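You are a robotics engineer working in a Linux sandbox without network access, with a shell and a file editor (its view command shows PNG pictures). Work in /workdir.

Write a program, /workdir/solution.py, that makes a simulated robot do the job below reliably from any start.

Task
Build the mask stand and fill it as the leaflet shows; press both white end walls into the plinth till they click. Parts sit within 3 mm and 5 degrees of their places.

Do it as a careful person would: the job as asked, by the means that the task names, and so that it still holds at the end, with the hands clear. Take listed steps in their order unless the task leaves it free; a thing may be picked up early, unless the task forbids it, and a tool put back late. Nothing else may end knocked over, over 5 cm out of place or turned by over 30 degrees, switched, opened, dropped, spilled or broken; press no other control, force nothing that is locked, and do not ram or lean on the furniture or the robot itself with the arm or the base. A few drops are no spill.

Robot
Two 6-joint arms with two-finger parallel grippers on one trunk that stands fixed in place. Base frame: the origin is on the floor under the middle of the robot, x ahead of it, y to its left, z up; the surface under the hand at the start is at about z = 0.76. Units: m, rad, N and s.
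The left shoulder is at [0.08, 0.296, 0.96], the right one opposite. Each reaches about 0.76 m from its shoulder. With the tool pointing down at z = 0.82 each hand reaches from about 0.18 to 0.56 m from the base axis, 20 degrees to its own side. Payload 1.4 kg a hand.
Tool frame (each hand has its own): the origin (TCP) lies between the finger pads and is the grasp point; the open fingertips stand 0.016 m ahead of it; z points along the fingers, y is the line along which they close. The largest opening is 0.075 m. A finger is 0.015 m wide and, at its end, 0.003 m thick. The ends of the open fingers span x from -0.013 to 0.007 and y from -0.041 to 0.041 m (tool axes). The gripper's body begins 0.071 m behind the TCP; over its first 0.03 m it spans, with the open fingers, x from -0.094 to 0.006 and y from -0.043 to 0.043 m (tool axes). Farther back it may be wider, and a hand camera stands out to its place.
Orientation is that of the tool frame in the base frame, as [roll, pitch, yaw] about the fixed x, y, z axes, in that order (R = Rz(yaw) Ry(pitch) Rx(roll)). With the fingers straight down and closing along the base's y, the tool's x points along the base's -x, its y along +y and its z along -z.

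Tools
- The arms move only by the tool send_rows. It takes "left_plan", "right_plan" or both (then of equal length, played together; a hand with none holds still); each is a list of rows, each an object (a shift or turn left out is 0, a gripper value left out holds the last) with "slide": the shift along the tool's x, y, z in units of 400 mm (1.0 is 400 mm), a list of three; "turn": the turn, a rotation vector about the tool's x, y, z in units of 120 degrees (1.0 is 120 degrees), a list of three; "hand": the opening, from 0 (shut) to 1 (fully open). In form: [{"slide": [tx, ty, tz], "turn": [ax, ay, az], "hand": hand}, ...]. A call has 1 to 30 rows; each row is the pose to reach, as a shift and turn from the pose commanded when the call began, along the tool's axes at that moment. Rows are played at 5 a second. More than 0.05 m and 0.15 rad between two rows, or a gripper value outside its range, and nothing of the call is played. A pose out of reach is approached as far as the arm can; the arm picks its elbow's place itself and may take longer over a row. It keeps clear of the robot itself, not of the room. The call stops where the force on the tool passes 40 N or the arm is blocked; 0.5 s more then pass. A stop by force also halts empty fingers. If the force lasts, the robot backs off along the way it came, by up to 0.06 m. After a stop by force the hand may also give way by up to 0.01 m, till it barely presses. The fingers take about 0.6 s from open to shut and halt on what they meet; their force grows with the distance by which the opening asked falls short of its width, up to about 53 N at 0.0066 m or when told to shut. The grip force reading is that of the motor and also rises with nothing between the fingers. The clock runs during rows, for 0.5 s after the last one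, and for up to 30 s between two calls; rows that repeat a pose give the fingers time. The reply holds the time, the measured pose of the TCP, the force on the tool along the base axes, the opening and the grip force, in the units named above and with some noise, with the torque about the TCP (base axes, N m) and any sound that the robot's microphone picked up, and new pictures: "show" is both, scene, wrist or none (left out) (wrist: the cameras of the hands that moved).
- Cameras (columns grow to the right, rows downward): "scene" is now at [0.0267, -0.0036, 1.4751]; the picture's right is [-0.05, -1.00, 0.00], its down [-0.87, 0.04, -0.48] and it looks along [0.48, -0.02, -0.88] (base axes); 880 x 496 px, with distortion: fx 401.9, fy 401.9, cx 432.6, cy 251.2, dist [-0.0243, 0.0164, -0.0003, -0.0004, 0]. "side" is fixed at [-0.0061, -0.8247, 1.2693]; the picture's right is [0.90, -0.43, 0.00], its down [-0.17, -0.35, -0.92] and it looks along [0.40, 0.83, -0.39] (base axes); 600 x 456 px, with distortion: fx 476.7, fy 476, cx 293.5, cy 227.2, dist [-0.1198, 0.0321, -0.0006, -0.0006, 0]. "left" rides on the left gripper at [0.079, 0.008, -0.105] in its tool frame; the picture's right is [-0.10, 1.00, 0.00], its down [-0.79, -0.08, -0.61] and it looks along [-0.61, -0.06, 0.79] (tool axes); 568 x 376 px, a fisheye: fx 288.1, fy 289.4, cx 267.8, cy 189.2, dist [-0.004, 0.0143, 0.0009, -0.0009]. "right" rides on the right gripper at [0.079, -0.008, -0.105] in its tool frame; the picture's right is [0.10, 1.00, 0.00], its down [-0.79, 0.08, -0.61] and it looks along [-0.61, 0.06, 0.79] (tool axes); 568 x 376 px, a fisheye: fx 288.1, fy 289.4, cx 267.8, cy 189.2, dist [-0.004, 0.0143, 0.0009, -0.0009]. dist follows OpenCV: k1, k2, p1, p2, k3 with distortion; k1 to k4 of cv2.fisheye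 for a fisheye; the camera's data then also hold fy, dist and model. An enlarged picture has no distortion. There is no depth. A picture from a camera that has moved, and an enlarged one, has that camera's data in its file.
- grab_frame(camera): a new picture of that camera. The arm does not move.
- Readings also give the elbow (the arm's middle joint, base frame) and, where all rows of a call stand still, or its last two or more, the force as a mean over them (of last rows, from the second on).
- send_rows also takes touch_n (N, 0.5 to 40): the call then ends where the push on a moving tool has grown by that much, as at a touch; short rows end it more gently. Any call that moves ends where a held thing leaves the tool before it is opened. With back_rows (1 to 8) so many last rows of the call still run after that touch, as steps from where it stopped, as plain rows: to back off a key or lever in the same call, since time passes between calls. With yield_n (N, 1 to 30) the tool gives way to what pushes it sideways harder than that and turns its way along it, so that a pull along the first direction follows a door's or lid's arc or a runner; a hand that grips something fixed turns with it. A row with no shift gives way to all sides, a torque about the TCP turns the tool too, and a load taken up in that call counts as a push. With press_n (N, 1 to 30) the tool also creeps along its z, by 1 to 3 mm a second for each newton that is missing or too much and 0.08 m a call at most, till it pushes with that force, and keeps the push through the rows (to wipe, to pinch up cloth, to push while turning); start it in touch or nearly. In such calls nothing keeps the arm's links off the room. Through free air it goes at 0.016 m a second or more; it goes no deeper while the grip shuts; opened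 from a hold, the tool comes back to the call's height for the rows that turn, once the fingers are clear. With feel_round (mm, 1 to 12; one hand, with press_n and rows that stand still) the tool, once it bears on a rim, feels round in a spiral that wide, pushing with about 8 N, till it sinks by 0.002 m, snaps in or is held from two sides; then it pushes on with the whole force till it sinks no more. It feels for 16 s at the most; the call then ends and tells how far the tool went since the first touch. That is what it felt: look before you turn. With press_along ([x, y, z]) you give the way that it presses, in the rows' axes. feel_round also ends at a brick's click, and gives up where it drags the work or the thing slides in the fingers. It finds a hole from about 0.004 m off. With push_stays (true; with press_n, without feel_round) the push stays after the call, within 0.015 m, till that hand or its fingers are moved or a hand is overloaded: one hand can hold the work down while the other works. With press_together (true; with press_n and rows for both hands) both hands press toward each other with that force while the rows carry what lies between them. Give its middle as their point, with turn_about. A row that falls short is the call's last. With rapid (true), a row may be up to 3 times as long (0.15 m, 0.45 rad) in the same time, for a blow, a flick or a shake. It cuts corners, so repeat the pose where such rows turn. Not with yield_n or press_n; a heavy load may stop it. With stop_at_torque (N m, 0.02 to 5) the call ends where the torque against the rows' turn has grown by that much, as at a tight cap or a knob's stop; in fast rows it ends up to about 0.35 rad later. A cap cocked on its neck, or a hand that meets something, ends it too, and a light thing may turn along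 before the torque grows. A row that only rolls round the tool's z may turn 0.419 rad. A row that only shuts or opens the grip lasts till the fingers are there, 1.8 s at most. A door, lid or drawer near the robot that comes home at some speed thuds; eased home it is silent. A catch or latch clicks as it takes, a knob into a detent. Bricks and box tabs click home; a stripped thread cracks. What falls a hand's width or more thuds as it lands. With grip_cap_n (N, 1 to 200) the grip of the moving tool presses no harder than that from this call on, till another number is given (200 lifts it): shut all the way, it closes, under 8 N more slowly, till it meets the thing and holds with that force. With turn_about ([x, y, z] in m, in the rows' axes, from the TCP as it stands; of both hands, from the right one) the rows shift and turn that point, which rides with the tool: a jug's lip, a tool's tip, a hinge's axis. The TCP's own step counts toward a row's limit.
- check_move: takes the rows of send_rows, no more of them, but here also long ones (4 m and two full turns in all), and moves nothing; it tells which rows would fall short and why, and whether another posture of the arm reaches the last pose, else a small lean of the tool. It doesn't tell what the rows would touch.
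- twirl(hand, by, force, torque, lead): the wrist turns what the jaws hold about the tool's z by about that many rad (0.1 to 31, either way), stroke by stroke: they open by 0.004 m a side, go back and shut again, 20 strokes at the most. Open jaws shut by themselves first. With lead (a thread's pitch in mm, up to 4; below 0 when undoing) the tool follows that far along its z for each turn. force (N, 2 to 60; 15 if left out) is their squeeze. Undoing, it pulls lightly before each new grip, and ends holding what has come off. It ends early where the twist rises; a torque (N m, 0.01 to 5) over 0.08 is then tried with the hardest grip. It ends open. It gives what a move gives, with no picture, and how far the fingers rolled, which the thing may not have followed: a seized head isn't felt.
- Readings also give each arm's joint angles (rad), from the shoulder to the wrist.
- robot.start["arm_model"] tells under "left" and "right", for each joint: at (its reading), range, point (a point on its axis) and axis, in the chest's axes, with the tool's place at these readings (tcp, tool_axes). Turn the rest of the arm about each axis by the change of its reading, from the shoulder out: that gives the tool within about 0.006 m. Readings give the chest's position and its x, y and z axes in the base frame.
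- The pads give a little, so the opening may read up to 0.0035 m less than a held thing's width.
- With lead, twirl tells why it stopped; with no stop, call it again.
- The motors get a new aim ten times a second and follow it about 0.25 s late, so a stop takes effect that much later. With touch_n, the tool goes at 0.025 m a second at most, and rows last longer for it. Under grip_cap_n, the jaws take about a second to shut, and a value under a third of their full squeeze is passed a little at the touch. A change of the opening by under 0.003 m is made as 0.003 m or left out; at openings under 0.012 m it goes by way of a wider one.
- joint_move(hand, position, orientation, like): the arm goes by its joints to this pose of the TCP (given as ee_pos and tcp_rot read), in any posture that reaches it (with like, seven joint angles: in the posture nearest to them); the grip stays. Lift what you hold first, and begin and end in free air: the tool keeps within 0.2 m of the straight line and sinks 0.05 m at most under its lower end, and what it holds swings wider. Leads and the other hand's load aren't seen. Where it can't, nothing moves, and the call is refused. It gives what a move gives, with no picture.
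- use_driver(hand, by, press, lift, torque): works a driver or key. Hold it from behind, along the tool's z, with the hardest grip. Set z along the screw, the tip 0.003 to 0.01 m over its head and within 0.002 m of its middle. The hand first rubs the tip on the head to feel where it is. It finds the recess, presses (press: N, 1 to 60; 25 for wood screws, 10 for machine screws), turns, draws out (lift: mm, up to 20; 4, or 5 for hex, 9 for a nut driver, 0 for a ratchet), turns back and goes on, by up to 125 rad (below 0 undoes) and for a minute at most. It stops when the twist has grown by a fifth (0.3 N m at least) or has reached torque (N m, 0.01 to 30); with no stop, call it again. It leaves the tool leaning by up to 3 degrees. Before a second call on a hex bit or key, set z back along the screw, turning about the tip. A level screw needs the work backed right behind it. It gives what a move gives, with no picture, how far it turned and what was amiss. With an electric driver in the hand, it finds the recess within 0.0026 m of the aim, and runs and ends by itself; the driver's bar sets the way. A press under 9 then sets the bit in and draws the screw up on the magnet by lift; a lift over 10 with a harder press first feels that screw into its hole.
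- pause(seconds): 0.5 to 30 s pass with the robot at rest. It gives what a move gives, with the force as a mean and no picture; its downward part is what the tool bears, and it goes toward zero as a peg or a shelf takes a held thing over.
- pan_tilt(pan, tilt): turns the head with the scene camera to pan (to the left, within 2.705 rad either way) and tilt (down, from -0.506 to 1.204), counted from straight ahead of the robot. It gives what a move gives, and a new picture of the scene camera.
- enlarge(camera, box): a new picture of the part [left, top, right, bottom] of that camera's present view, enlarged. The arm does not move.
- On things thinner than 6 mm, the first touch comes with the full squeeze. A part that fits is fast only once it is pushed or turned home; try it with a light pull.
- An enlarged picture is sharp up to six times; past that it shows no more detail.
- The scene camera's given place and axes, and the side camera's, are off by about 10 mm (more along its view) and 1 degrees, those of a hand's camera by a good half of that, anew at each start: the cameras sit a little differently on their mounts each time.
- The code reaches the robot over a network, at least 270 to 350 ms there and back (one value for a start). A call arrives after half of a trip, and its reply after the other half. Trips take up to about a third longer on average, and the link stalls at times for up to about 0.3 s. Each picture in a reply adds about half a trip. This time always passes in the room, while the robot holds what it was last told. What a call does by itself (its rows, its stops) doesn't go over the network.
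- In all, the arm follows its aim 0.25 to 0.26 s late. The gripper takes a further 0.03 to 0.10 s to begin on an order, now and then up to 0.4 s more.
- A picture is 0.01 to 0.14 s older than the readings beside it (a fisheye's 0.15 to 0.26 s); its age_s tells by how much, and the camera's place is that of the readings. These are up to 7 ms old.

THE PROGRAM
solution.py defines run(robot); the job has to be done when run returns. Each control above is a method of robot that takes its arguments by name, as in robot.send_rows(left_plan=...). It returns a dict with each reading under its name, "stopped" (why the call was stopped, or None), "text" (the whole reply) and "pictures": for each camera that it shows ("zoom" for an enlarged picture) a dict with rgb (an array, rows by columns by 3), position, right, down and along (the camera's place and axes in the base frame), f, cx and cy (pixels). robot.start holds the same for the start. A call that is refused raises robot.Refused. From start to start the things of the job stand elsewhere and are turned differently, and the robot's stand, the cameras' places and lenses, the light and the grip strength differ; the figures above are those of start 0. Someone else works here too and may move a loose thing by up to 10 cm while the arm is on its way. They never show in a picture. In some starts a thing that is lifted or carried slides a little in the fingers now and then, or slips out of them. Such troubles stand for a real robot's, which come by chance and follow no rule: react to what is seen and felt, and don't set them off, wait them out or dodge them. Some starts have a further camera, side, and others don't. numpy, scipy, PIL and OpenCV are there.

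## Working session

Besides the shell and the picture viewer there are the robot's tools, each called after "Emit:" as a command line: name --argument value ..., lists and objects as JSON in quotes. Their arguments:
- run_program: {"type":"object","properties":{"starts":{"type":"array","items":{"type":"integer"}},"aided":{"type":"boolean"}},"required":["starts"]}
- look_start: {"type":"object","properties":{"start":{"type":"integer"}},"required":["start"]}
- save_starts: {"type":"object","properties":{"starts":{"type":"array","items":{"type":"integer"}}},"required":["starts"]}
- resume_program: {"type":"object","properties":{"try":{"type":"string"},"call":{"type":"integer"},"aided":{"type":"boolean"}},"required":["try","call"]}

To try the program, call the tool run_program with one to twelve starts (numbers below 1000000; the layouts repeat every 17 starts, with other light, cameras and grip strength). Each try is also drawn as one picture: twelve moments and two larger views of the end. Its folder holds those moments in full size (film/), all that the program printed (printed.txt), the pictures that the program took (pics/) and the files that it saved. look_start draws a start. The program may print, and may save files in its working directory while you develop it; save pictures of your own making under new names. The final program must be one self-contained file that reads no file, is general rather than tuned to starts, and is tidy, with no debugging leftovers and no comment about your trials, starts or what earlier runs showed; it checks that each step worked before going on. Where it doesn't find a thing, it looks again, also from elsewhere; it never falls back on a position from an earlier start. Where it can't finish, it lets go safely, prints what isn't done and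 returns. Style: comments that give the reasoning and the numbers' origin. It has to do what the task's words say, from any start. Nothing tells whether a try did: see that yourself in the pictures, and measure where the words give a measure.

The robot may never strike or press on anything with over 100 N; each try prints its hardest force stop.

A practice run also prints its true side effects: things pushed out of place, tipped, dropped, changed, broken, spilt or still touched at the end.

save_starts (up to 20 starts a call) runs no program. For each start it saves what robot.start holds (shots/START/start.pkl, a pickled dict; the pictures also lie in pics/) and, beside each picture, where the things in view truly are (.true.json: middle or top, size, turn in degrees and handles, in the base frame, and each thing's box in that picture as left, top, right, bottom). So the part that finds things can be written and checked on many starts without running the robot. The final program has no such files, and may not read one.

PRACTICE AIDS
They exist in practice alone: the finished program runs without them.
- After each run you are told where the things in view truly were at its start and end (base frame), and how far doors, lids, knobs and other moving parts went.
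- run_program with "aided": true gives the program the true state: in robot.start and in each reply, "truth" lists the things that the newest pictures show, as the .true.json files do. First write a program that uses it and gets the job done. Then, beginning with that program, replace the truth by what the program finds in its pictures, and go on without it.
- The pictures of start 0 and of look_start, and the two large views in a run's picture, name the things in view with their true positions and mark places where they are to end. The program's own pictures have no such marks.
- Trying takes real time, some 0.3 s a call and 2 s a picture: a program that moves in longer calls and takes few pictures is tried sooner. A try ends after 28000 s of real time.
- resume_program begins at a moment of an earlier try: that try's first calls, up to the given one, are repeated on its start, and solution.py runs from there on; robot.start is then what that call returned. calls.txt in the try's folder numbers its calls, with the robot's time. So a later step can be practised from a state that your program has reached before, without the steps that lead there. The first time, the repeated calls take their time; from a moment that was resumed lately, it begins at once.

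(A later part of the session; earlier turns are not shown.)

```bash
cd /workdir; wc -l src/*.py; cat src/87_fingertips.py
```

```text
   106 src/10_geometry.py
    84 src/20_kinematics.py
   145 src/30_shapes.py
    51 src/35_parts.py
   241 src/40_vision.py
    75 src/50_clearance.py
   233 src/55_search.py
   223 src/60_arm.py
   122 src/65_route.py
   250 src/70_bench.py
   243 src/80_grips.py
   119 src/85_survey.py
   287 src/87_fingertips.py
   343 src/90_steps.py
    61 src/99_run.py
  2583 total


# --------------------------------------------- working with the fingertips

# The shut fingers in the tool's frame: they stand 2 mm further out than open
# ones, and are 5 mm thick together at their end and a third more for each
# millimetre behind it.
SHUT_FINGERS = np.vstack([FINGER_SIDE + 2 * MM * Z + np.outer(
    side * (2.5 * MM + (16 * MM - FINGER_SIDE[:, 2]) / 6), Y) for side in (-1, 1)])
TIP = np.array([1.5, 0, 18]) * MM
HARDEST_PRESS = 42  # N of lead; friction takes a tenth, and the robot stops at 40
LONGEST_LEAD = 0.128  # m; an aim that leads by more counts as a blocked arm


def shows(fit, thing, share=0.5):
    count, found = fit.support(thing)
    return count >= 25 and found >= share


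def touching(turns, spot, normal, among=True):
    """Poses of the hand, so turned, that have their fingertips over a spot and
    just touch the plane through it. Only some points of the fingers may count."""
    heights = (SHUT_FINGERS - TIP) @ turns[:, :3, :3].transpose(0, 2, 1) @ normal
    hands = turns.copy()
    hands[:, :3, 3] = (spot - turns[:, :3, :3] @ TIP
                       - np.outer(np.where(among, heights, 0).min(1), normal))
    return hands


def fingerings(bench, wall, arm):
    """Ways to press on a wall, the best first: their costs, how far each is
    off the wall's middle, and the hand's poses. Off the middle it takes up to
    twice the force, so the floor of the notch is the place for one hand."""
    ways = []
    for y, z, along, yaws in ((0, 120, 8, (0, 180)), (-28, 130, 15, range(0, 360, 45)),
                              (28, 130, 15, range(0, 360, 45))):
        leans = np.array(list(product(along * np.arange(-2, 3), range(-45, 46, 15), yaws)))
        hands = wall.T @ touching(np.array([spin(X, a) @ spin(Y, b) @ spin(Z, c) @ DOWN
                                            for a, b, c in leans * DEG]),
                                  np.array([0, y, z]) * MM, Z)
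        obstacles = bench.obstacles(arm, [wall], parked=True)
        costs = (abs(y) / 10 + (leans[:, 0] / 1.5 / along) ** 2 + (leans[:, 1] / 25) ** 2
                 + sum(awkwardness(arm, at(z=z) @ hands, 0, obstacles) for z in (0.002, 0.03)))
        ways += [(cost, y, hand) for cost, hand in zip(costs, hands) if cost < np.inf]
    return sorted(ways, key=lambda way: way[0])


def choose_fingers(bench, wall, both):
    """The hands that are to press, with their poses: the handiest one, or
    one on either side of the notch if both are asked for and have room."""
    ways = {arm: fingerings(bench, wall, arm) for arm in bench.arms}
    pairs = [pair for pair in product(*ways.values()) if both and pair[0][1] * pair[1][1] < 0]
    for pair in sorted(pairs, key=lambda pair: pair[0][0] + pair[1][0])[:3000]:
        hands = dict(zip(bench.arms, (hand for *_, hand in pair)))
        # Each has to get past the other on its way down.
        if bench.left.boxes([at(z=z) @ hands[bench.left] for z in (-0.02, 0, 0.02)], 0).clearance(
                bench.right.boxes(hands[bench.right], 0)).min() > 0.012:
            return hands
    best = [(found[0][0], arm, found[0][2]) for arm, found in ways.items() if found]
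    if not best:
        raise Trouble(f"no hand can press on the {wall.name}")
    return dict([min(best, key=lambda way: way[0])[1:]])


def press_down(bench, arms, most):
    """Press straight down, harder each time, till a click is heard. Returns
    the force that it took. An outstretched arm is too soft for the full force."""
    rests = {arm: arm.q + arm.sag for arm in arms}
    levers = {arm: arm.bend(-Z, apply(arm.hand, TIP))[0] for arm in arms}
    limits = {arm: min(most, LONGEST_LEAD / np.linalg.norm(arm.bend(Z, arm.hand[:3, 3])[1]))
              for arm in arms}
    forces, clicks = dict.fromkeys(arms, 0), bench.robot.heard["snap"]
    for step, arm in product(range(12, 48, 4), arms):
        if forces[arm] < limits[arm]:
            ramp = np.linspace(forces[arm], min(step, limits[arm]), 4)[[1, 2, 3, 3, 3]]
            forces[arm] = ramp[-1]
            with suppress(Trouble):  # the robot may stop a hard push by itself
                arm.play(rests[arm] + np.outer(ramp, levers[arm]))
            print("push", round(ramp[-1]), [a.reply and arm.reply[a.side + "_contact_force"] for a in arms])
        if bench.robot.heard["snap"] > clicks or arm.adrift:
            break
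    for arm in arms:
        # Near its limit the arm may also give up its aim without a word.
        if arm.adrift or apart(arm.order, arm.read)[0] > 0.8 * LONGEST_LEAD:
            arm.regain()
        arm.play(np.array([rests[arm]] * 2))
    return sum(forces.values()) if bench.robot.heard["snap"] > clicks else None


def press_on(bench, wall, most, both):
    spots = {arm: inverse(wall.T) @ hand for arm, hand in choose_fingers(bench, wall, both).items()}
    for arm in bench.arms:
        if len(spots) > 1 or arm not in spots:
            bench.park(arm)
    for arm, spot in spots.items():
        bench.travel(arm, at(z=0.025) @ wall.T @ spot, 0)
        bench.look(arm, [bench.plinth, wall], np.vstack([wall.corners, bench.plinth.corners]))
        # The fingers settle 6 mm over the wall's top, and creep down from there.
        hover = at(z=wall.shape.high[2] + 0.006 - apply(spot, TIP)[2]) @ wall.T @ spot
        for allowed in (0.7, 1.0, 1.3):
            arm.glide(hover, 0.005)
            if np.linalg.norm(gap(hover, arm.hand)[:2]) < allowed * MM:
                break
    for arm, spot in spots.items():
        arm.creep(arm.joints(line(arm.hand, at(z=-0.003) @ wall.T @ spot, 0.002, 0.01)))
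        print("touch", arm.side, apply(spot, TIP) / MM, spot[:3, 2], gap(wall.T @ spot, arm.hand)[:3] / MM)
    resting = {arm: arm.hand for arm in spots}
    force = press_down(bench, list(spots), most if len(spots) == 1 else 28)
    wall.click_force = force or wall.click_force
    for arm, hand in resting.items():
        arm.creep(arm.joints(line(hand, at(z=0.025) @ hand, 0.005, 0.01)))
    print("again", wall.name, len(spots), force)


def click_walls(bench):
    """See to it that both walls have clicked and stay so.

    A nudge at a wall's top can spring its catch. That is heard as a pop but
    can't be seen, so after a pop both walls are pressed again. One that is
    home stays silent, and is pressed harder only while a click is still owing.
    """
    robot, silent = bench.robot, bench.walls
    for attempt in range(6):
        if robot.latched >= 2 and robot.heard["pop"] == bench.pops:
            return
        for wall in silent:
            before = robot.latched
            most = HARDEST_PRESS if attempt else (wall.click_force or np.inf) + 8
            try:
                press_on(bench, wall, min(most, HARDEST_PRESS), both=attempt % 2)
            except Trouble as trouble:
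                print("trouble", trouble)
                survey(bench)
            if robot.latched > before:
                silent = [other for other in silent if other is not wall]
            if attempt and robot.latched >= 2:
                break
        silent, bench.pops = silent or bench.walls, robot.heard["pop"]
    if robot.latched < 2:
        raise Trouble("the walls don't both click")


def lying(bench, part):
    """The board's far edge, the pose of a lying bundle as seen from there,
    and the two lower corners of its foot, the nearer one first. Top and foot
    are alike, so the side towards the board is taken for the foot."""
    edge, middle = bench.board.T @ at(BOARD.high[0]), at(*part.shape.middle)
    T = max((inverse(edge) @ part.T @ middle @ flip @ inverse(middle)
             for flip in [at()] + [spin(axis, np.pi) for axis in (X, Y, Z)]),
            key=lambda T: T[0, 2] - T[2, 0])
    part.T = edge @ T
    corners = apply(T, part.shape.high * [[1, -1, 0], [1, 1, 0]])
    return edge, T, corners[np.argsort(corners[:, 0])]


def turned_about(point, axis, angle):
    return at(*point) @ spin(axis, angle) @ at(*-point)


# A stroke of the fingers: the spot on a bundle's side where they bear and that
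# side's normal, the poses that the bundle goes through, and the force in each.
Stroke = namedtuple("Stroke", "spot normal poses forces")


def shove(bench, part):
    """The stroke that lays a bundle square to the board's far edge and just
    beyond it. Where the leaflet leaves no room, it goes sideways instead."""
    edge, T, corners = lying(bench, part)
    long, yaw = part.shape.high[1], heading(T[:3, 1]) - 90 * DEG
    # A bar that is pushed near one end turns about the far third of its length.
    pivot = np.array([0.3, 0.7]) @ corners
    ahead = max(0.008 - pivot[0], 0)
    goal = at(ahead) @ turned_about(pivot, Z, -yaw) @ T
    lever = long ** 2 / 3 * yaw / max(goal[0, 3] - T[0, 3], MM)
    spot, normal = np.clip(-lever, 0.02 - long, long - 0.02) * Y, -Z
    leaflet = bench.leaflet
    if leaflet.T is not None and Boxes.riding(edge @ goal, part.shape.bounds).clearance(
            Boxes.riding(leaflet.T, LEAFLET.bounds))[0] < 0.003:
        sheet, own = (apply(inverse(edge), thing.corners)[:, 1] for thing in (leaflet, part))
        side = -np.sign(sheet.mean())  # where the board goes on further
        far = min((side * sheet).max() + 0.012 - (side * own).min(), 0.09)
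        goal = T @ at(y=side * far)
        spot, normal = part.shape.middle - side * long * Y, -side * Y
    poses = edge @ np.array([T] + line(T, goal, 0.003, 0.03))
    return Stroke(spot, normal, poses, np.zeros((len(poses), 3)))


def tip_up(bench, part):
    """The stroke that draws a bundle's foot square against the board's edge
    and tips it up over that. A push of 4 N, several times its weight, keeps
    it clamped between the edge and the fingers."""
    edge, T, corners = lying(bench, part)
    rise, yaw = np.arcsin(T[2, 2]), heading(T[:3, 1]) - 90 * DEG
    slide = max(corners[0, 0] - BOARD_THICK * MM * np.tan(rise), 0)
    poses = [T] + line(T, at(-slide) @ T, 0.003, 1)
    poses += [turned_about(corners[0] - slide * X, Z, -angle) @ poses[-1]
              for angle in np.linspace(0, yaw, int(abs(yaw) / 0.02) + 2)[1:]]
    # It will stand a third over the edge and topple outward from 7 degrees
    # on, also on the rebound from a swing inward. So it is left 2 degrees short.
    tipping = [spin(Y, -angle) @ poses[-1] for angle in np.linspace(0, 88 * DEG - rise, 36)]
    sizes = np.r_[np.zeros(len(poses)), np.linspace(0, 4, 5), np.full(36, 4), np.linspace(4, 1, 4)]
    poses = np.array(poses + tipping[:1] * 5 + tipping + tipping[-1:] * 4)
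    spot = part.shape.high[2] * Z - 0.003 * X
    towards = -unit((poses @ at(*spot))[:, :3, 3] * [1, 0, 1]) @ edge[:3, :3].T
    return Stroke(spot, Z, edge @ poses, sizes[:, None] * towards)


def stroking(part, stroke, T, turns):
    """The poses of the hand, so turned, while the bundle is in a pose."""
    turns = inverse(T) @ turns
    beside = ((SHUT_FINGERS - TIP) @ turns[:, 0, :3].T).T + stroke.spot[0] > part.shape.low[0]
    return T @ touching(turns, stroke.spot, stroke.normal, beside)


def choose_stroker(bench, part, stroke):
    """The arm for a stroke, and how its hand is turned throughout. It has to
    lean forward to reach, but the less its fingers overhang the better."""
    found, first = [], stroke.poses[0]
    body = np.vstack([HAND_BODY, HAND_CAMERA])
    for arm in bench.arms:
        bearing = heading(first[:3, 3] - arm.chain.shoulder)
        turns = np.array([spin(Z, bearing + swing * DEG) @ spin(Y, -tilt * DEG)
                          @ spin(Z, yaw * DEG) @ DOWN for swing, tilt, yaw in product(
                              range(-40, 41, 20), range(0, 61, 5), range(-90, 91, 30))])
        obstacles = bench.obstacles(arm, [part], parked=True)
        hands = stroking(part, stroke, first, turns)
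        overhang = ((inverse(first) @ hands @ at(*TIP))[:, :3, 3] - stroke.spot) @ stroke.normal
        costs = (overhang / 0.007) ** 2 + awkwardness(arm, at(z=0.03) @ hands, 0, obstacles)
        for T in stroke.poses[np.linspace(0, len(stroke.poses) - 1, 5).astype(int)]:
            can = np.isfinite(costs)
            if can.any():
                hands = stroking(part, stroke, T, turns[can])
                room = Boxes.riding(hands, body).clearance(Boxes.riding(T, part.shape.bounds))
                costs[can] += np.where(room > 0.006, awkwardness(arm, hands, 0, obstacles, -MM) / 2, np.inf)
        found.append((costs.min(), arm, turns[costs.argmin()]))
    cost, arm, turn = min(found, key=lambda way: way[0])
    print("stroker", arm.side, "%.1f" % cost, turn[:3, 2], turn[:3, 0])
    if cost == np.inf:
        raise Trouble(f"no hand can get at the lying {part.name}")
    return arm, turn[None]


def make_stroke(bench, part, kind):
    arm, turn = choose_stroker(bench, part, kind(bench, part))

    def ready():
        """The stroke as things now stand, and a pose 4 mm short of its start."""
        stroke = kind(bench, part)
        start = stroking(part, stroke, part.T, turn)[0]
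        return stroke, shifted(start, 0.004 * part.T[:3, :3] @ stroke.normal)

    bench.park(bench.other(arm))
    bench.travel(arm, way_out(arm, ready()[1], 0, bench.obstacles(arm), 0.045), 0)
    if not shows(bench.look(arm, [part], part.corners), part):
        raise Trouble(f"the {part.name} is not where it was")
    stroke, start = ready()
    for allowed in (1.5, 2, 3):
        arm.glide(start, 0.005)
        print("start", gap(start, arm.hand)[:3] / MM)
        if apart(arm.hand, start)[0] < allowed * MM:
            break
    hands = np.vstack([stroking(part, stroke, T, turn) for T in stroke.poses])
    q = arm.joints(hands) + arm.bend(stroke.forces, apply(arm.hand, TIP))[0]
    arm.creep(q)
    print("end", gap(hands[-1], arm.hand)[:3] / MM)
    part.T = stroke.poses[-1]
    clear = shifted(hands[-1], 0.01 * part.T[:3, :3] @ stroke.normal)
    arm.creep(arm.joints(line(hands[-1], clear, 0.001, 1)))
    arm.creep(arm.joints(line(clear, way_out(arm, clear, 0, bench.obstacles(arm), 0.035), 0.005, 1)))


def stand_up(bench, part):
    """A bundle that lies flat is too big for the fingers. It is stood up
    against the 10 mm step at the board's far edge."""
    for _ in range(8):
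        if part.T is None:
            raise Trouble(f"the {part.name} is not to be seen")
        if part.T[2, 2] > 0.7:
            return
        _, T, corners = lying(bench, part)
        on_board = corners[0, 0] < 0 and corners[0, 2] > -BOARD_THICK * MM / 2
        askew = abs(T[0, 1]) > np.sin(16 * DEG)
        print("lying", corners.ravel() / MM, T[:3, 2])
        make_stroke(bench, part, shove if on_board or askew else tip_up)
        part.T = None
        survey(bench)
    raise Trouble(f"the {part.name} does not stand up")
```

```bash
cd /workdir; cat dev/t29.py; cat dev/lib.py; cat dev/shim.py; cat dev/flow.py
```

```text
from t12 import *
for i in map(int,sys.argv[1:]):
    b=mk(i); p=[p for p in b.bundles if p.T[2,2]<.9][0]; print('---',i)
    for o in b.walls+b.panels+([b.bundles[0]] if p is b.bundles[1] else []): o.T=b.plinth.T@o.place
    for n in range(4):
        _,T,c=lying(b,p); on=c[0,0]<0 and c[0,2]>-.005; ask=abs(T[0,1])>np.sin(16*DEG)
        kind=shove if on or ask else tip_up; s=kind(b,p); t=time.time()
        print(kind.__name__,c.ravel()/MM,s.spot/MM,len(s.poses),s.poses[-1][:3,3]-s.poses[0][:3,3])
        try: choose_stroker(b,p,s)
        except Trouble as e: print(e)
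        p.T=s.poses[-1]
        if kind is tip_up: break
        _,T,c=lying(b,p)
        if c[0,0]>0: p.T=at(*p.T[:2,3],.776)@spin(Z,heading(p.T[:3,1])-90*DEG)@spin(Y,90*DEG)
    p.T=upright(p.T,BOARD_Z); print(p.T[:3,3]); arm,g,h,l=Plan(b,p).first_grip(); print(arm.side,desc(h,p),l,'%.0fs'%(time.time()-t))
import pickle,glob,json,sys,os,time
from PIL import Image
def load(*names):
    for f in sorted(glob.glob('/workdir/src/*.py')):
        if not names or os.path.basename(f)[:2] in names: exec(compile(open(f).read(),f,'exec'),globals())
def campose(p): return pose(Rotation.from_matrix(np.stack([p['right'],p['down'],p['along']],1)).as_matrix(),p['position'])
def readpic(f):
    p=json.load(open(f[:-4]+'.json')); p['rgb']=np.array(Image.open(f).convert('RGB')); return p
def draw(view,bodies,solids=None,scale=1):
    im=cv2.resize(view.rgb.astype(np.uint8),None,fx=scale,fy=scale,interpolation=cv2.INTER_CUBIC)
    placed=[(b.shape,b.T) for b in (solids or bodies)]
    for b in bodies:
        m=Marks(view,b,placed)
        if not len(m): continue
        o,s=m.edges(3); sure=match(o,s,np.zeros(len(m)),1.0)[1]
        for p,k in zip(m.pixels,sure):
            cv2.circle(im,tuple((((p+0.5)*scale-0.5)*16).astype(int)),int(14),(0,255,0) if k>0.4 else (255,0,0),-1,cv2.LINE_AA,4)
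    return im
from mont import mont
"""Development harness: recorder, checkpoints, overlays."""
import sys; sys.path.insert(0,'/workdir/dev')
import lib; lib.load()
from lib import *
import layouts
np.set_printoptions(precision=2,suppress=True,linewidth=200)
class Rec:
    def __init__(s,robot,n=0): s._r=robot; s.start=robot.start; s.Refused=robot.Refused; s.n=n; s.last=robot.start; s.truth=None
    def __getattr__(s,name):
        if name.startswith('_'): raise AttributeError(name)
        def f(**kw):
            s.n+=1; r=getattr(s._r,name)(**kw); s.last=r if 'time' in r else s.last
            if r.get('truth'): s.truth=r['truth']
            for l in r['text'].split('\n'):
                if any(w in l.lower() for w in('sound','click','thud','stopped','slid','heard')): print(f'  [{s.n}] {l[:200]}')
            return r
        return f
class P(pickle.Pickler):
    def persistent_id(s,o): return 'robot' if isinstance(o,Rec) else None
def save(bench,name):
    with open(f'cp_{name}.pkl','wb') as f: P(f).dump((bench,bench.robot.controls.n))
    print('checkpoint',name,'call',bench.robot.controls.n)
def restore(path,rec):
    class U(pickle.Unpickler):
        def persistent_load(s,i): return rec
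    b,n=U(open(path,'rb')).load()
    if rec is not None: rec.n=n
    for t in [b.board,b.blocks,b.plinth,b.leaflet]+b.parts:
        w=t.name.split(); t.shape={'board':BOARD,'blocks':BLOCKS,'plinth':PLINTH,'leaflet':LEAFLET,'wall':WALL,'rail':RAIL,'panel':PANELS.get(w[0]),'bundle':BUNDLES.get(w[0])}[w[-1]]
    return b
def fmt(g): return '[%s | %s]'%(' '.join('%.1f'%x for x in g[:3]/MM),' '.join('%.1f'%x for x in g[3:]/DEG))
def overlay(fit,name):
    ims=[]
    for v in dict.fromkeys(m.view for m in fit.marks):
        im=np.ascontiguousarray(v.rgb.astype(np.uint8))
        for m,s in zip(fit.marks,fit.sure):
            if m.view is v:
                for p,k in zip(m.pixels,s): cv2.circle(im,tuple((p*16).astype(int)),13,(0,255,0) if k>.4 else (255,0,0),-1,cv2.LINE_AA,4)
        ims.append(im)
    if ims:
        h=max(i.shape[0] for i in ims); Image.fromarray(np.hstack([np.pad(i,((0,h-i.shape[0]),(0,0),(0,0))) for i in ims])).save(name+'.jpg',quality=88)
_look=Bench.look
def look(self,arm,*a,**k):
    before=arm.hand; g0=arm.grip; t=time.process_time(); fit=_look(self,arm,*a,**k); n=self.robot.controls.n
    overlay(fit,'o%03d'%n)
    sup=' '.join('%s:%d/%.2f'%(b.name.replace(' ','')[:7],*fit.support(b)) for b in fit.free if b.shape is not None)
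    extra=''
    if arm.load and fit.H is not None:
        i=6*fit.free.index(arm.load); extra=' grip'+fmt(gap(g0,arm.grip))+' sd'+fmt(np.sqrt(np.diag(np.linalg.inv(fit.H)))[i:i+6])
    print(f'  [{n}] look {arm.side[0]} d{fmt(gap(before,arm.hand))} all:%d/%.2f'%fit.support(),sup,extra,'%.1fs'%(time.process_time()-t))
    return fit
Bench.look=look
def traced(name):
    real=getattr(Arm,name)
    def f(self,q,*a,**k):
        q0=self.q.copy()
        try: return real(self,q,*a,**k)
        finally:
            e=gap(self.chain.forward(q[-1])[0],self.chain.forward(self.q)[0])
            with open('trace.txt','a') as t: print(self.robot.controls.n,self.side[0],name[0]+('' if k.get('free',True) else '!'),'q',self.q,'move',((q[-1]-q0)*1e3).round().astype(int),'err',((self.q-q[-1])*1e3).round().astype(int),'sag',(self.sag*1e3).round().astype(int),fmt(e),('foot '+fmt(np.r_[self.load.T[:3,3]*1,0,0,0])) if self.load else '',file=t)
    setattr(Arm,name,f)
traced('follow'); traced('creep')
def from_truth(b,start):
    L=layouts.layout(start%17)
    b.board.T=L['board']; b.blocks.local=np.eye(4); b.plinth.T=L['plinth']; b.walls[0].T=L['wall 1']; b.walls[1].T=L['wall 2']; b.rail.T=L['rail']
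    for p in b.panels+b.bundles: p.T=L[p.name]
    b.leaflet.T=L['board']@at(.235,0,-.0105)@spin(Y,LEAFLET_LEAN)
def start_no(): return int(os.getcwd().split('start')[-1].split('_')[0])
def boot(robot):
    robot=Rec(robot); b=Bench(robot); from_truth(b,start_no()); b.leaflet.T=None
    for a in b.arms: b.park(a)
    v=b.head_view(apply(b.board.T,[[-.16,-.36,0],[-.16,.36,0],[.3,.4,.1],[.3,-.4,0]]))
    Fit([v],b.things,b.things,[b.head],[Prior(b.head,b.head.T,10,1)],200); f=Fit([v],b.things,b.things,[b.head],[Prior(b.head,b.head.T,2,.3)],50); overlay(f,'head')
    for a,y in ((b.left,.08),(b.right,-.1)):
        H=shifted(b.plinth.T@spin(Y,-25*DEG)@DOWN,[-.08,y,.19]); b.travel(a,H,.075)
        v=b.hand_view(a); m=a.mount; print('mount',b.calibrate_mount(a,v),fmt(gap(m,a.mount)))
        b.look(a,[b.plinth])
        if a is b.left: b.park(a)
    return b
def brief(n=3000):
    """keep the console short; everything goes to log.txt"""
    import builtins; f=open('log.txt','w'); real=builtins.print
    def p(*a,**k):
        real(*a,file=f,flush=True)
        if a and str(a[0]).startswith(('#','Not ')): real(*[str(x)[:90] for x in a])
    builtins.print=p
def begin(robot):
    """fresh boot, or the checkpoint named in dev/resume.txt when resumed"""
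    brief()
    if robot.start['time']==0: return boot(robot)
    return restore('/workdir/runs/'+open('/workdir/dev/resume.txt').read().strip(),Rec(robot))
def full(robot):
    """the real run(), logged; a resumed try goes on from the checkpoint in dev/resume.txt"""
    brief(); rec=Rec(robot); real=lib.survey; t0=time.time()
    def survey(b):
        save(b,'%03d'%rec.n); print('== t=%.0f'%rec.last['time'],[p.name for p in b.parts if not p.carrier][:1]); real(b)
    lib.survey=survey
    if robot.start['time']>0:
        b=restore('/workdir/runs/'+open('/workdir/dev/resume.txt').read().strip(),rec); b.panels[1].mouth=.106; lib.Bench.__init__=lambda s,r:s.__dict__.update(b.__dict__); lib.get_ready=lambda b:None
    try: lib.run(rec)
    finally: print('# end t=%.0f real=%.0f calls=%d'%(rec.last['time'],time.time()-t0,rec.n))
import sys; sys.path.insert(0,'/workdir/dev')
import shim; from shim import *
def run(robot): full(robot)
```

```bash
cd /workdir; cat src/10_geometry.py src/20_kinematics.py src/35_parts.py src/50_clearance.py
```

```text
import re
from collections import Counter, namedtuple
from contextlib import suppress
from functools import cached_property
from itertools import pairwise, product

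import cv2
import numpy as np
from scipy.sparse.csgraph import shortest_path
from scipy.spatial.transform import Rotation

# ------------------------------------------------------------------ poses
# A pose is a 4 x 4 matrix. Lengths are in metres; MM and DEG make small
# figures readable.

MM = 0.001
DEG = np.pi / 180
X, Y, Z = np.eye(3)


def turn(vector):
    """The rotation matrix of a rotation vector."""
    return cv2.Rodrigues(np.array(vector, float))[0]


def turn_vector(R):
    return Rotation.from_matrix(R[:3, :3]).as_rotvec()


def pose(R=np.eye(3), p=(0, 0, 0)):
    T = np.eye(4)
    T[:3, :3], T[:3, 3] = R[:3, :3], p
    return T


def at(x=0.0, y=0.0, z=0.0):
    return pose(p=(x, y, z))


def spin(axis, angle):
    return pose(turn(np.asarray(axis) * angle))


def inverse(T):
    return pose(T[:3, :3].T, -T[:3, :3].T @ T[:3, 3])


def apply(T, points):
    return np.asarray(points) @ T[:3, :3].T + T[:3, 3]


def unit(v):
    return v / (np.linalg.norm(v, axis=-1, keepdims=True) + 1e-12)


def shifted(T, by):
    return pose(T, T[:3, 3] + by)


def nudged(T, step):
    """T shifted by step[:3] and turned about its own origin by step[3:]."""
    return pose(turn(step[3:]) @ T[:3, :3], T[:3, 3] + step[:3])


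def gap(A, B):
    """The step that nudges A into B."""
    return np.r_[B[:3, 3] - A[:3, 3], turn_vector(B[:3, :3] @ A[:3, :3].T)]


def apart(A, B):
    """Distance and angle between two poses."""
    step = gap(A, B)
    return np.linalg.norm(step[:3]), np.linalg.norm(step[3:])


def line(A, B, shift, angle):
    """Poses from A (left out) to B, at most this shift and angle apart."""
    far, turned = apart(A, B)
    count = max(1, int(np.ceil(max(far / shift, turned / angle) - 1e-9)))
    step = gap(A, B)
    return [nudged(A, step * k / count) for k in range(1, count + 1)]


def heading(v):
    return np.arctan2(v[1], v[0])


def wrapped(angle):
    return (angle + np.pi) % (2 * np.pi) - np.pi


def angle_about(axis, a, b):
    """The signed angle from a to b (rows of vectors) about an axis."""
    return np.arctan2(np.sum(np.cross(a, b) * axis, -1), np.sum(a * b, -1))


def rotated(v, axis, angle):
    """Rodrigues' formula for rows of vectors, axes and angles."""
    c, s = np.cos(angle)[..., None], np.sin(angle)[..., None]
    along = np.sum(axis * v, -1, keepdims=True) * axis
    return along + (v - along) * c + np.cross(axis, v) * s


# Fingers straight down, closing along y, the hand's camera toward the robot.
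DOWN = pose(np.diag([-1.0, 1.0, -1.0]))
HALF_TURN = spin(Z, np.pi)


# ------------------------------------------------------------- kinematics

class Chain:
    """The joints of one arm, as robot.start["arm_model"] gives them.

    A swivel carries three parallel hinges (shoulder, elbow, wrist), then come
    a sideways hinge and the roll, whose axes cross. So the joint angles of a
    tool pose follow in closed form, for many poses at once.
    """

    USED = [0, 1, 3, 4, 5, 6]  # the model's third joint is a locked dummy

    def __init__(self, model, chest):
        self.rest = np.array(model["at"])[self.USED]
        self.limits = np.array(model["range"])[self.USED]
        self.points = apply(chest, np.array(model["point"])[self.USED])
        self.axes = unit(np.array(model["axis"])[self.USED] @ chest[:3, :3].T)
        axes = Rotation.from_matrix(np.array(model["tool_axes"]).T)
        self.tool = chest @ pose(axes.as_matrix(), model["tcp"])
        self.shoulder = self.points[1]
        roll, axis = self.points[5], self.axes[5]
        self.cross = roll + axis * ((self.points[4] - roll) @ axis)
        self.cross_in_tool = apply(inverse(self.tool), self.cross)

    def forward(self, q):
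        """The tool's pose for each row of joint angles."""
        T = self.tool
        turns = (np.reshape(q, (-1, 6)) - self.rest).T
        for point, axis, angle in zip(self.points[::-1], self.axes[::-1],
                                      turns[::-1]):
            step = np.tile(np.eye(4), (len(angle), 1, 1))
            step[:, :3, :3] = Rotation.from_rotvec(np.outer(angle, axis)).as_matrix()
            step[:, :3, 3] = point - step[:, :3, :3] @ point
            T = step @ T
        return T

    def jacobian(self, q):
        """How the tool is nudged by a turn of each joint."""
        here, *there = self.forward(q + 1e-4 * np.eye(7, 6, -1))
        return np.array([gap(here, T) for T in there]).T / 1e-4

    def solve(self, poses):
        """Joint angles, and the places of elbow, wrist and axis crossing."""
        T = np.asarray(poses).reshape(-1, 4, 4)
        swivel, hinge = self.axes[0], self.axes[1]
        base, shoulder, elbow, wrist = self.points[:4]
        level = np.array([1.0, 1.0, 0.0])
        cross = T[:, :3, 3] + T[:, :3, :3] @ self.cross_in_tool
        q0 = angle_about(swivel, (self.cross - base) * level,
                         (cross - base) * level)
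        # Everything else is worked out with the swivel turned back.
        ahead = rotated(T[:, :3, 2], swivel, -q0)
        side = rotated(T[:, :3, 0], swivel, -q0)
        aim = base + rotated(cross - base, swivel, -q0)
        pitch = angle_about(hinge, np.cross(hinge, self.tool[:3, 2]),
                            np.cross(hinge, ahead))
        aim = aim - rotated(self.cross - wrist, hinge, pitch) - shoulder
        upper, fore = elbow - shoulder, wrist - elbow
        a, b = np.linalg.norm(upper), np.linalg.norm(fore)
        cosine = (np.sum(aim ** 2, 1) - a * a - b * b) / (2 * a * b)
        bend = angle_about(hinge, upper, fore)
        q2 = np.sign(bend) * np.arccos(np.clip(cosine, -1, 1)) - bend
        q1 = angle_about(hinge, upper + rotated(fore, hinge, q2), aim)
        q3 = wrapped(pitch - q1 - q2)
        sideways = rotated(self.axes[4], hinge, pitch)
        q4 = angle_about(sideways, rotated(self.tool[:3, 2], hinge, pitch),
                         ahead)
        rolled = rotated(rotated(self.tool[:3, 0], hinge, pitch), sideways, q4)
        q5 = angle_about(ahead * np.sign(self.axes[5] @ self.tool[:3, 2]),
                         rolled, side)
        signs = np.r_[1, np.sign(self.axes[1:4] @ hinge), 1, 1]
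        q = self.rest + np.stack([q0, q1, q2, q3, q4, q5], 1) * signs
        q[:, 5] = wrapped(q[:, 5])
        links = [shoulder + rotated(upper, hinge, q1), shoulder + aim]
        links = [base + rotated(p - base, swivel, q0) for p in links]
        return q, np.stack(links + [cross], 1)

    def spare(self, q):
        """The least distance (rad) to a joint's limit; below 0 out of reach.
        A nearly straight elbow follows badly, so that counts as a limit too."""
        slack = np.minimum(q - self.limits[:, 0], self.limits[:, 1] - q)
        return np.minimum(slack.min(1), q[:, 2] - 0.45)


def bundle_shape(long, high):
    """A bundle has a 32 mm paper band round its middle, and a white hem
    along the top 7.5 % of its faces."""
    prints = []
    for side in (-1, 1):
        prints.append([(-13, 16 * side, high), (13, 16 * side, high), Z])
        for x in (-16, 16):
            prints += [[(x, 16 * side, 4), (x, 16 * side, high - 4), X * x / 16],
                       [(x, 18 * side, 0.925 * high), (x, (long / 2 - 4) * side, 0.925 * high),
                        X * x / 16]]
    return Shape([block(32, long, 0, high)], radius=2, prints=prints)


# The parts, measured by fitting these models to close-ups. Each stands on its
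# origin, with its thickness along x and its length along y.
SLOT_Y, SLOT_FLOOR, PLINTH_TOP = 98, 8, 22
GROOVE_X = 47
PLINTH = Shape([block(128, 232, 0, PLINTH_TOP)],
               [block(113, 15, SLOT_FLOOR, PLINTH_TOP, y=y)
                for y in (-SLOT_Y, SLOT_Y)])
WALL = Shape([block(14, 112, 0, 130)],
             [block(4, 5.2, 14, 130, x, y)
              for x in (-5, 5) for y in (-GROOVE_X, 0, GROOVE_X)]
             + [block(14, 13.2, 120, 130)])
RAIL = Shape([block(12, 236, 0, 44)],
             [block(12, 15.2, 0, 11, y=y) for y in (-SLOT_Y, SLOT_Y)])
PANELS = {colour: Shape([block(4, 189, 0, high)])
          for colour, high in (("blue", 70), ("orange", 58), ("green", 46))}
BUNDLES = {"blue": bundle_shape(175, 92), "yellow": bundle_shape(150, 85)}
# The parts board has its origin in the middle of its top. Its wooden blocks
# are the panels' rack and the holders for the walls and the rail.
BOARD_THICK = 10.5
BOARD = Shape([block(310, 680, -BOARD_THICK, 0)])
BLOCKS = Shape(
    [(x0, x1, y - 8, y + 8, 0, 16) for y in (175, 300)
     for x0, x1 in ((-134, -117.5), (-112.5, -62.5), (-57.5, -7.5), (-2.5, 14))]
    + [(-75, -45, y0, y1, 0, 16) for y0, y1 in ((-182.5, -166.5), (-267.5, -197.5))]
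    + [block(14, 16, 0, 16, x, y) for x in (88.5, 115.5) for y in (-160, -260)],
    radius=1)
TABLE_Z, TABLE_EDGE = 0.76, 0.15
BOARD_Z = TABLE_Z + BOARD_THICK * MM
# The outline of the fully open fingers, as the hand's own camera shows it.
FINGERS = Wire([[(x, side * (37.5 + y), z) for x, y, z in points]
                for side in (-1, 1) for points in (
                    ((7, 1.8, 15.2), (7, 6.4, -11.3), (6, 19, -41)),
                    ((6.1, -0.7, 16.2), (-3.8, -0.9, 15.8), (-13, -0.6, 6.8)))])
# The leaflet leans back by 27 degrees on an easel; its origin is at its foot.
LEAFLET = Shape([(0, 3, -210, 210, 0, 297)])
LEAFLET_LEAN = 27 * DEG


# -------------------------------------------------------------- clearance

def corners_of(boxes):
    return np.array(boxes, float).reshape(-1, 3, 2).transpose(0, 2, 1) * MM


# The hand in its tool frame (mm), taken from pictures of it: the carriage and
# the motor, and the camera with its strut.
HAND_BODY = corners_of([(-94, 6, -45, 45, -92, -71), (-76, -12, -32, 32, -195, -92)])
HAND_CAMERA = corners_of([(-12, 75, -11, 11, -129, -116), (68, 104, -22, 22, -132, -97)])


def finger_boxes(opening):
    """The two wedge-shaped fingers, in steps."""
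    half = opening / 2 / MM
    steps = ((8, 16, -9, 3.5), (0, 8, -14, 5), (-12, 0, -20, 7), (-26, -12, -28, 13),
             (-41, -26, -42, 20), (-56, -41, -65, 25), (-71, -56, -90, 28))
    return corners_of([(x0, 7, *sorted((s * half, s * (half + thick))), z0, z1)
                       for s in (-1, 1) for z0, z1, x0, thick in steps])


def hand_boxes(opening):
    return np.vstack([finger_boxes(opening), HAND_BODY, HAND_CAMERA])


class Boxes:
    """Oriented boxes: for each of several moments, the same set of them."""

    def __init__(self, middles, axes, halves):
        self.middles, self.axes = middles, axes
        self.halves = np.broadcast_to(halves, middles.shape)

    @classmethod
    def riding(cls, poses, corners):
        """Boxes (low and high corner) that ride with each of the poses."""
        T = np.asarray(poses).reshape(-1, 4, 4)
        corners = np.asarray(corners).reshape(-1, 2, 3)
        middles = corners.mean(1) @ T[:, :3, :3].transpose(0, 2, 1)
        axes = np.repeat(T[:, None, :3, :3], len(corners), 1)
        return cls(middles + T[:, None, :3, 3], axes,
                   (corners[:, 1] - corners[:, 0]) / 2)

    @classmethod
    def join(cls, sets):
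        return cls(*(np.concatenate([getattr(s, name) for s in sets], 1)
                     for name in ("middles", "axes", "halves")))

    def clearance(self, fixed, enough=0.04):
        """For each moment, the least gap to a fixed set of boxes, by the
        separating-axis test. Gaps over `enough` aren't told apart."""
        least = np.full(len(self.middles), enough)
        between = fixed.middles[0] - self.middles[:, :, None]
        local = np.einsum("nabi,bij->nabj", between, fixed.axes[0])
        rough = (np.linalg.norm(np.maximum(abs(local) - fixed.halves[0], 0), axis=3)
                 - np.linalg.norm(self.halves, axis=2)[..., None])
        n, a, b = np.nonzero(rough < enough)
        A = self.axes[n, a].transpose(0, 2, 1)
        B = fixed.axes[0, b].transpose(0, 2, 1)
        crossed = np.cross(A[:, :, None], B[:, None]).reshape(-1, 9, 3)
        ways = unit(np.concatenate([A, B, crossed], 1))
        gaps = abs(ways @ between[n, a, b, :, None])
        for axes, halves in ((A, self.halves[n, a]), (B, fixed.halves[0, b])):
            gaps -= abs(ways @ axes.transpose(0, 2, 1)) @ halves[..., None]
        gaps[np.linalg.norm(ways, axis=2) < 0.5] = -1
        np.minimum.at(least, n, gaps.max((1, 2), initial=-1))
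        return least

    def crossed(self, points, eye):
        """As crossed_boxes, for the boxes of the first moment."""
        local = np.einsum("bpi,bij->bpj", np.vstack([eye, points])
                          - self.middles[0, :, None], self.axes[0])
        ends = np.stack([-self.halves[0], self.halves[0]], 1)
        return crossed_boxes(ends, local[:, 1:], local[:, :1])
```

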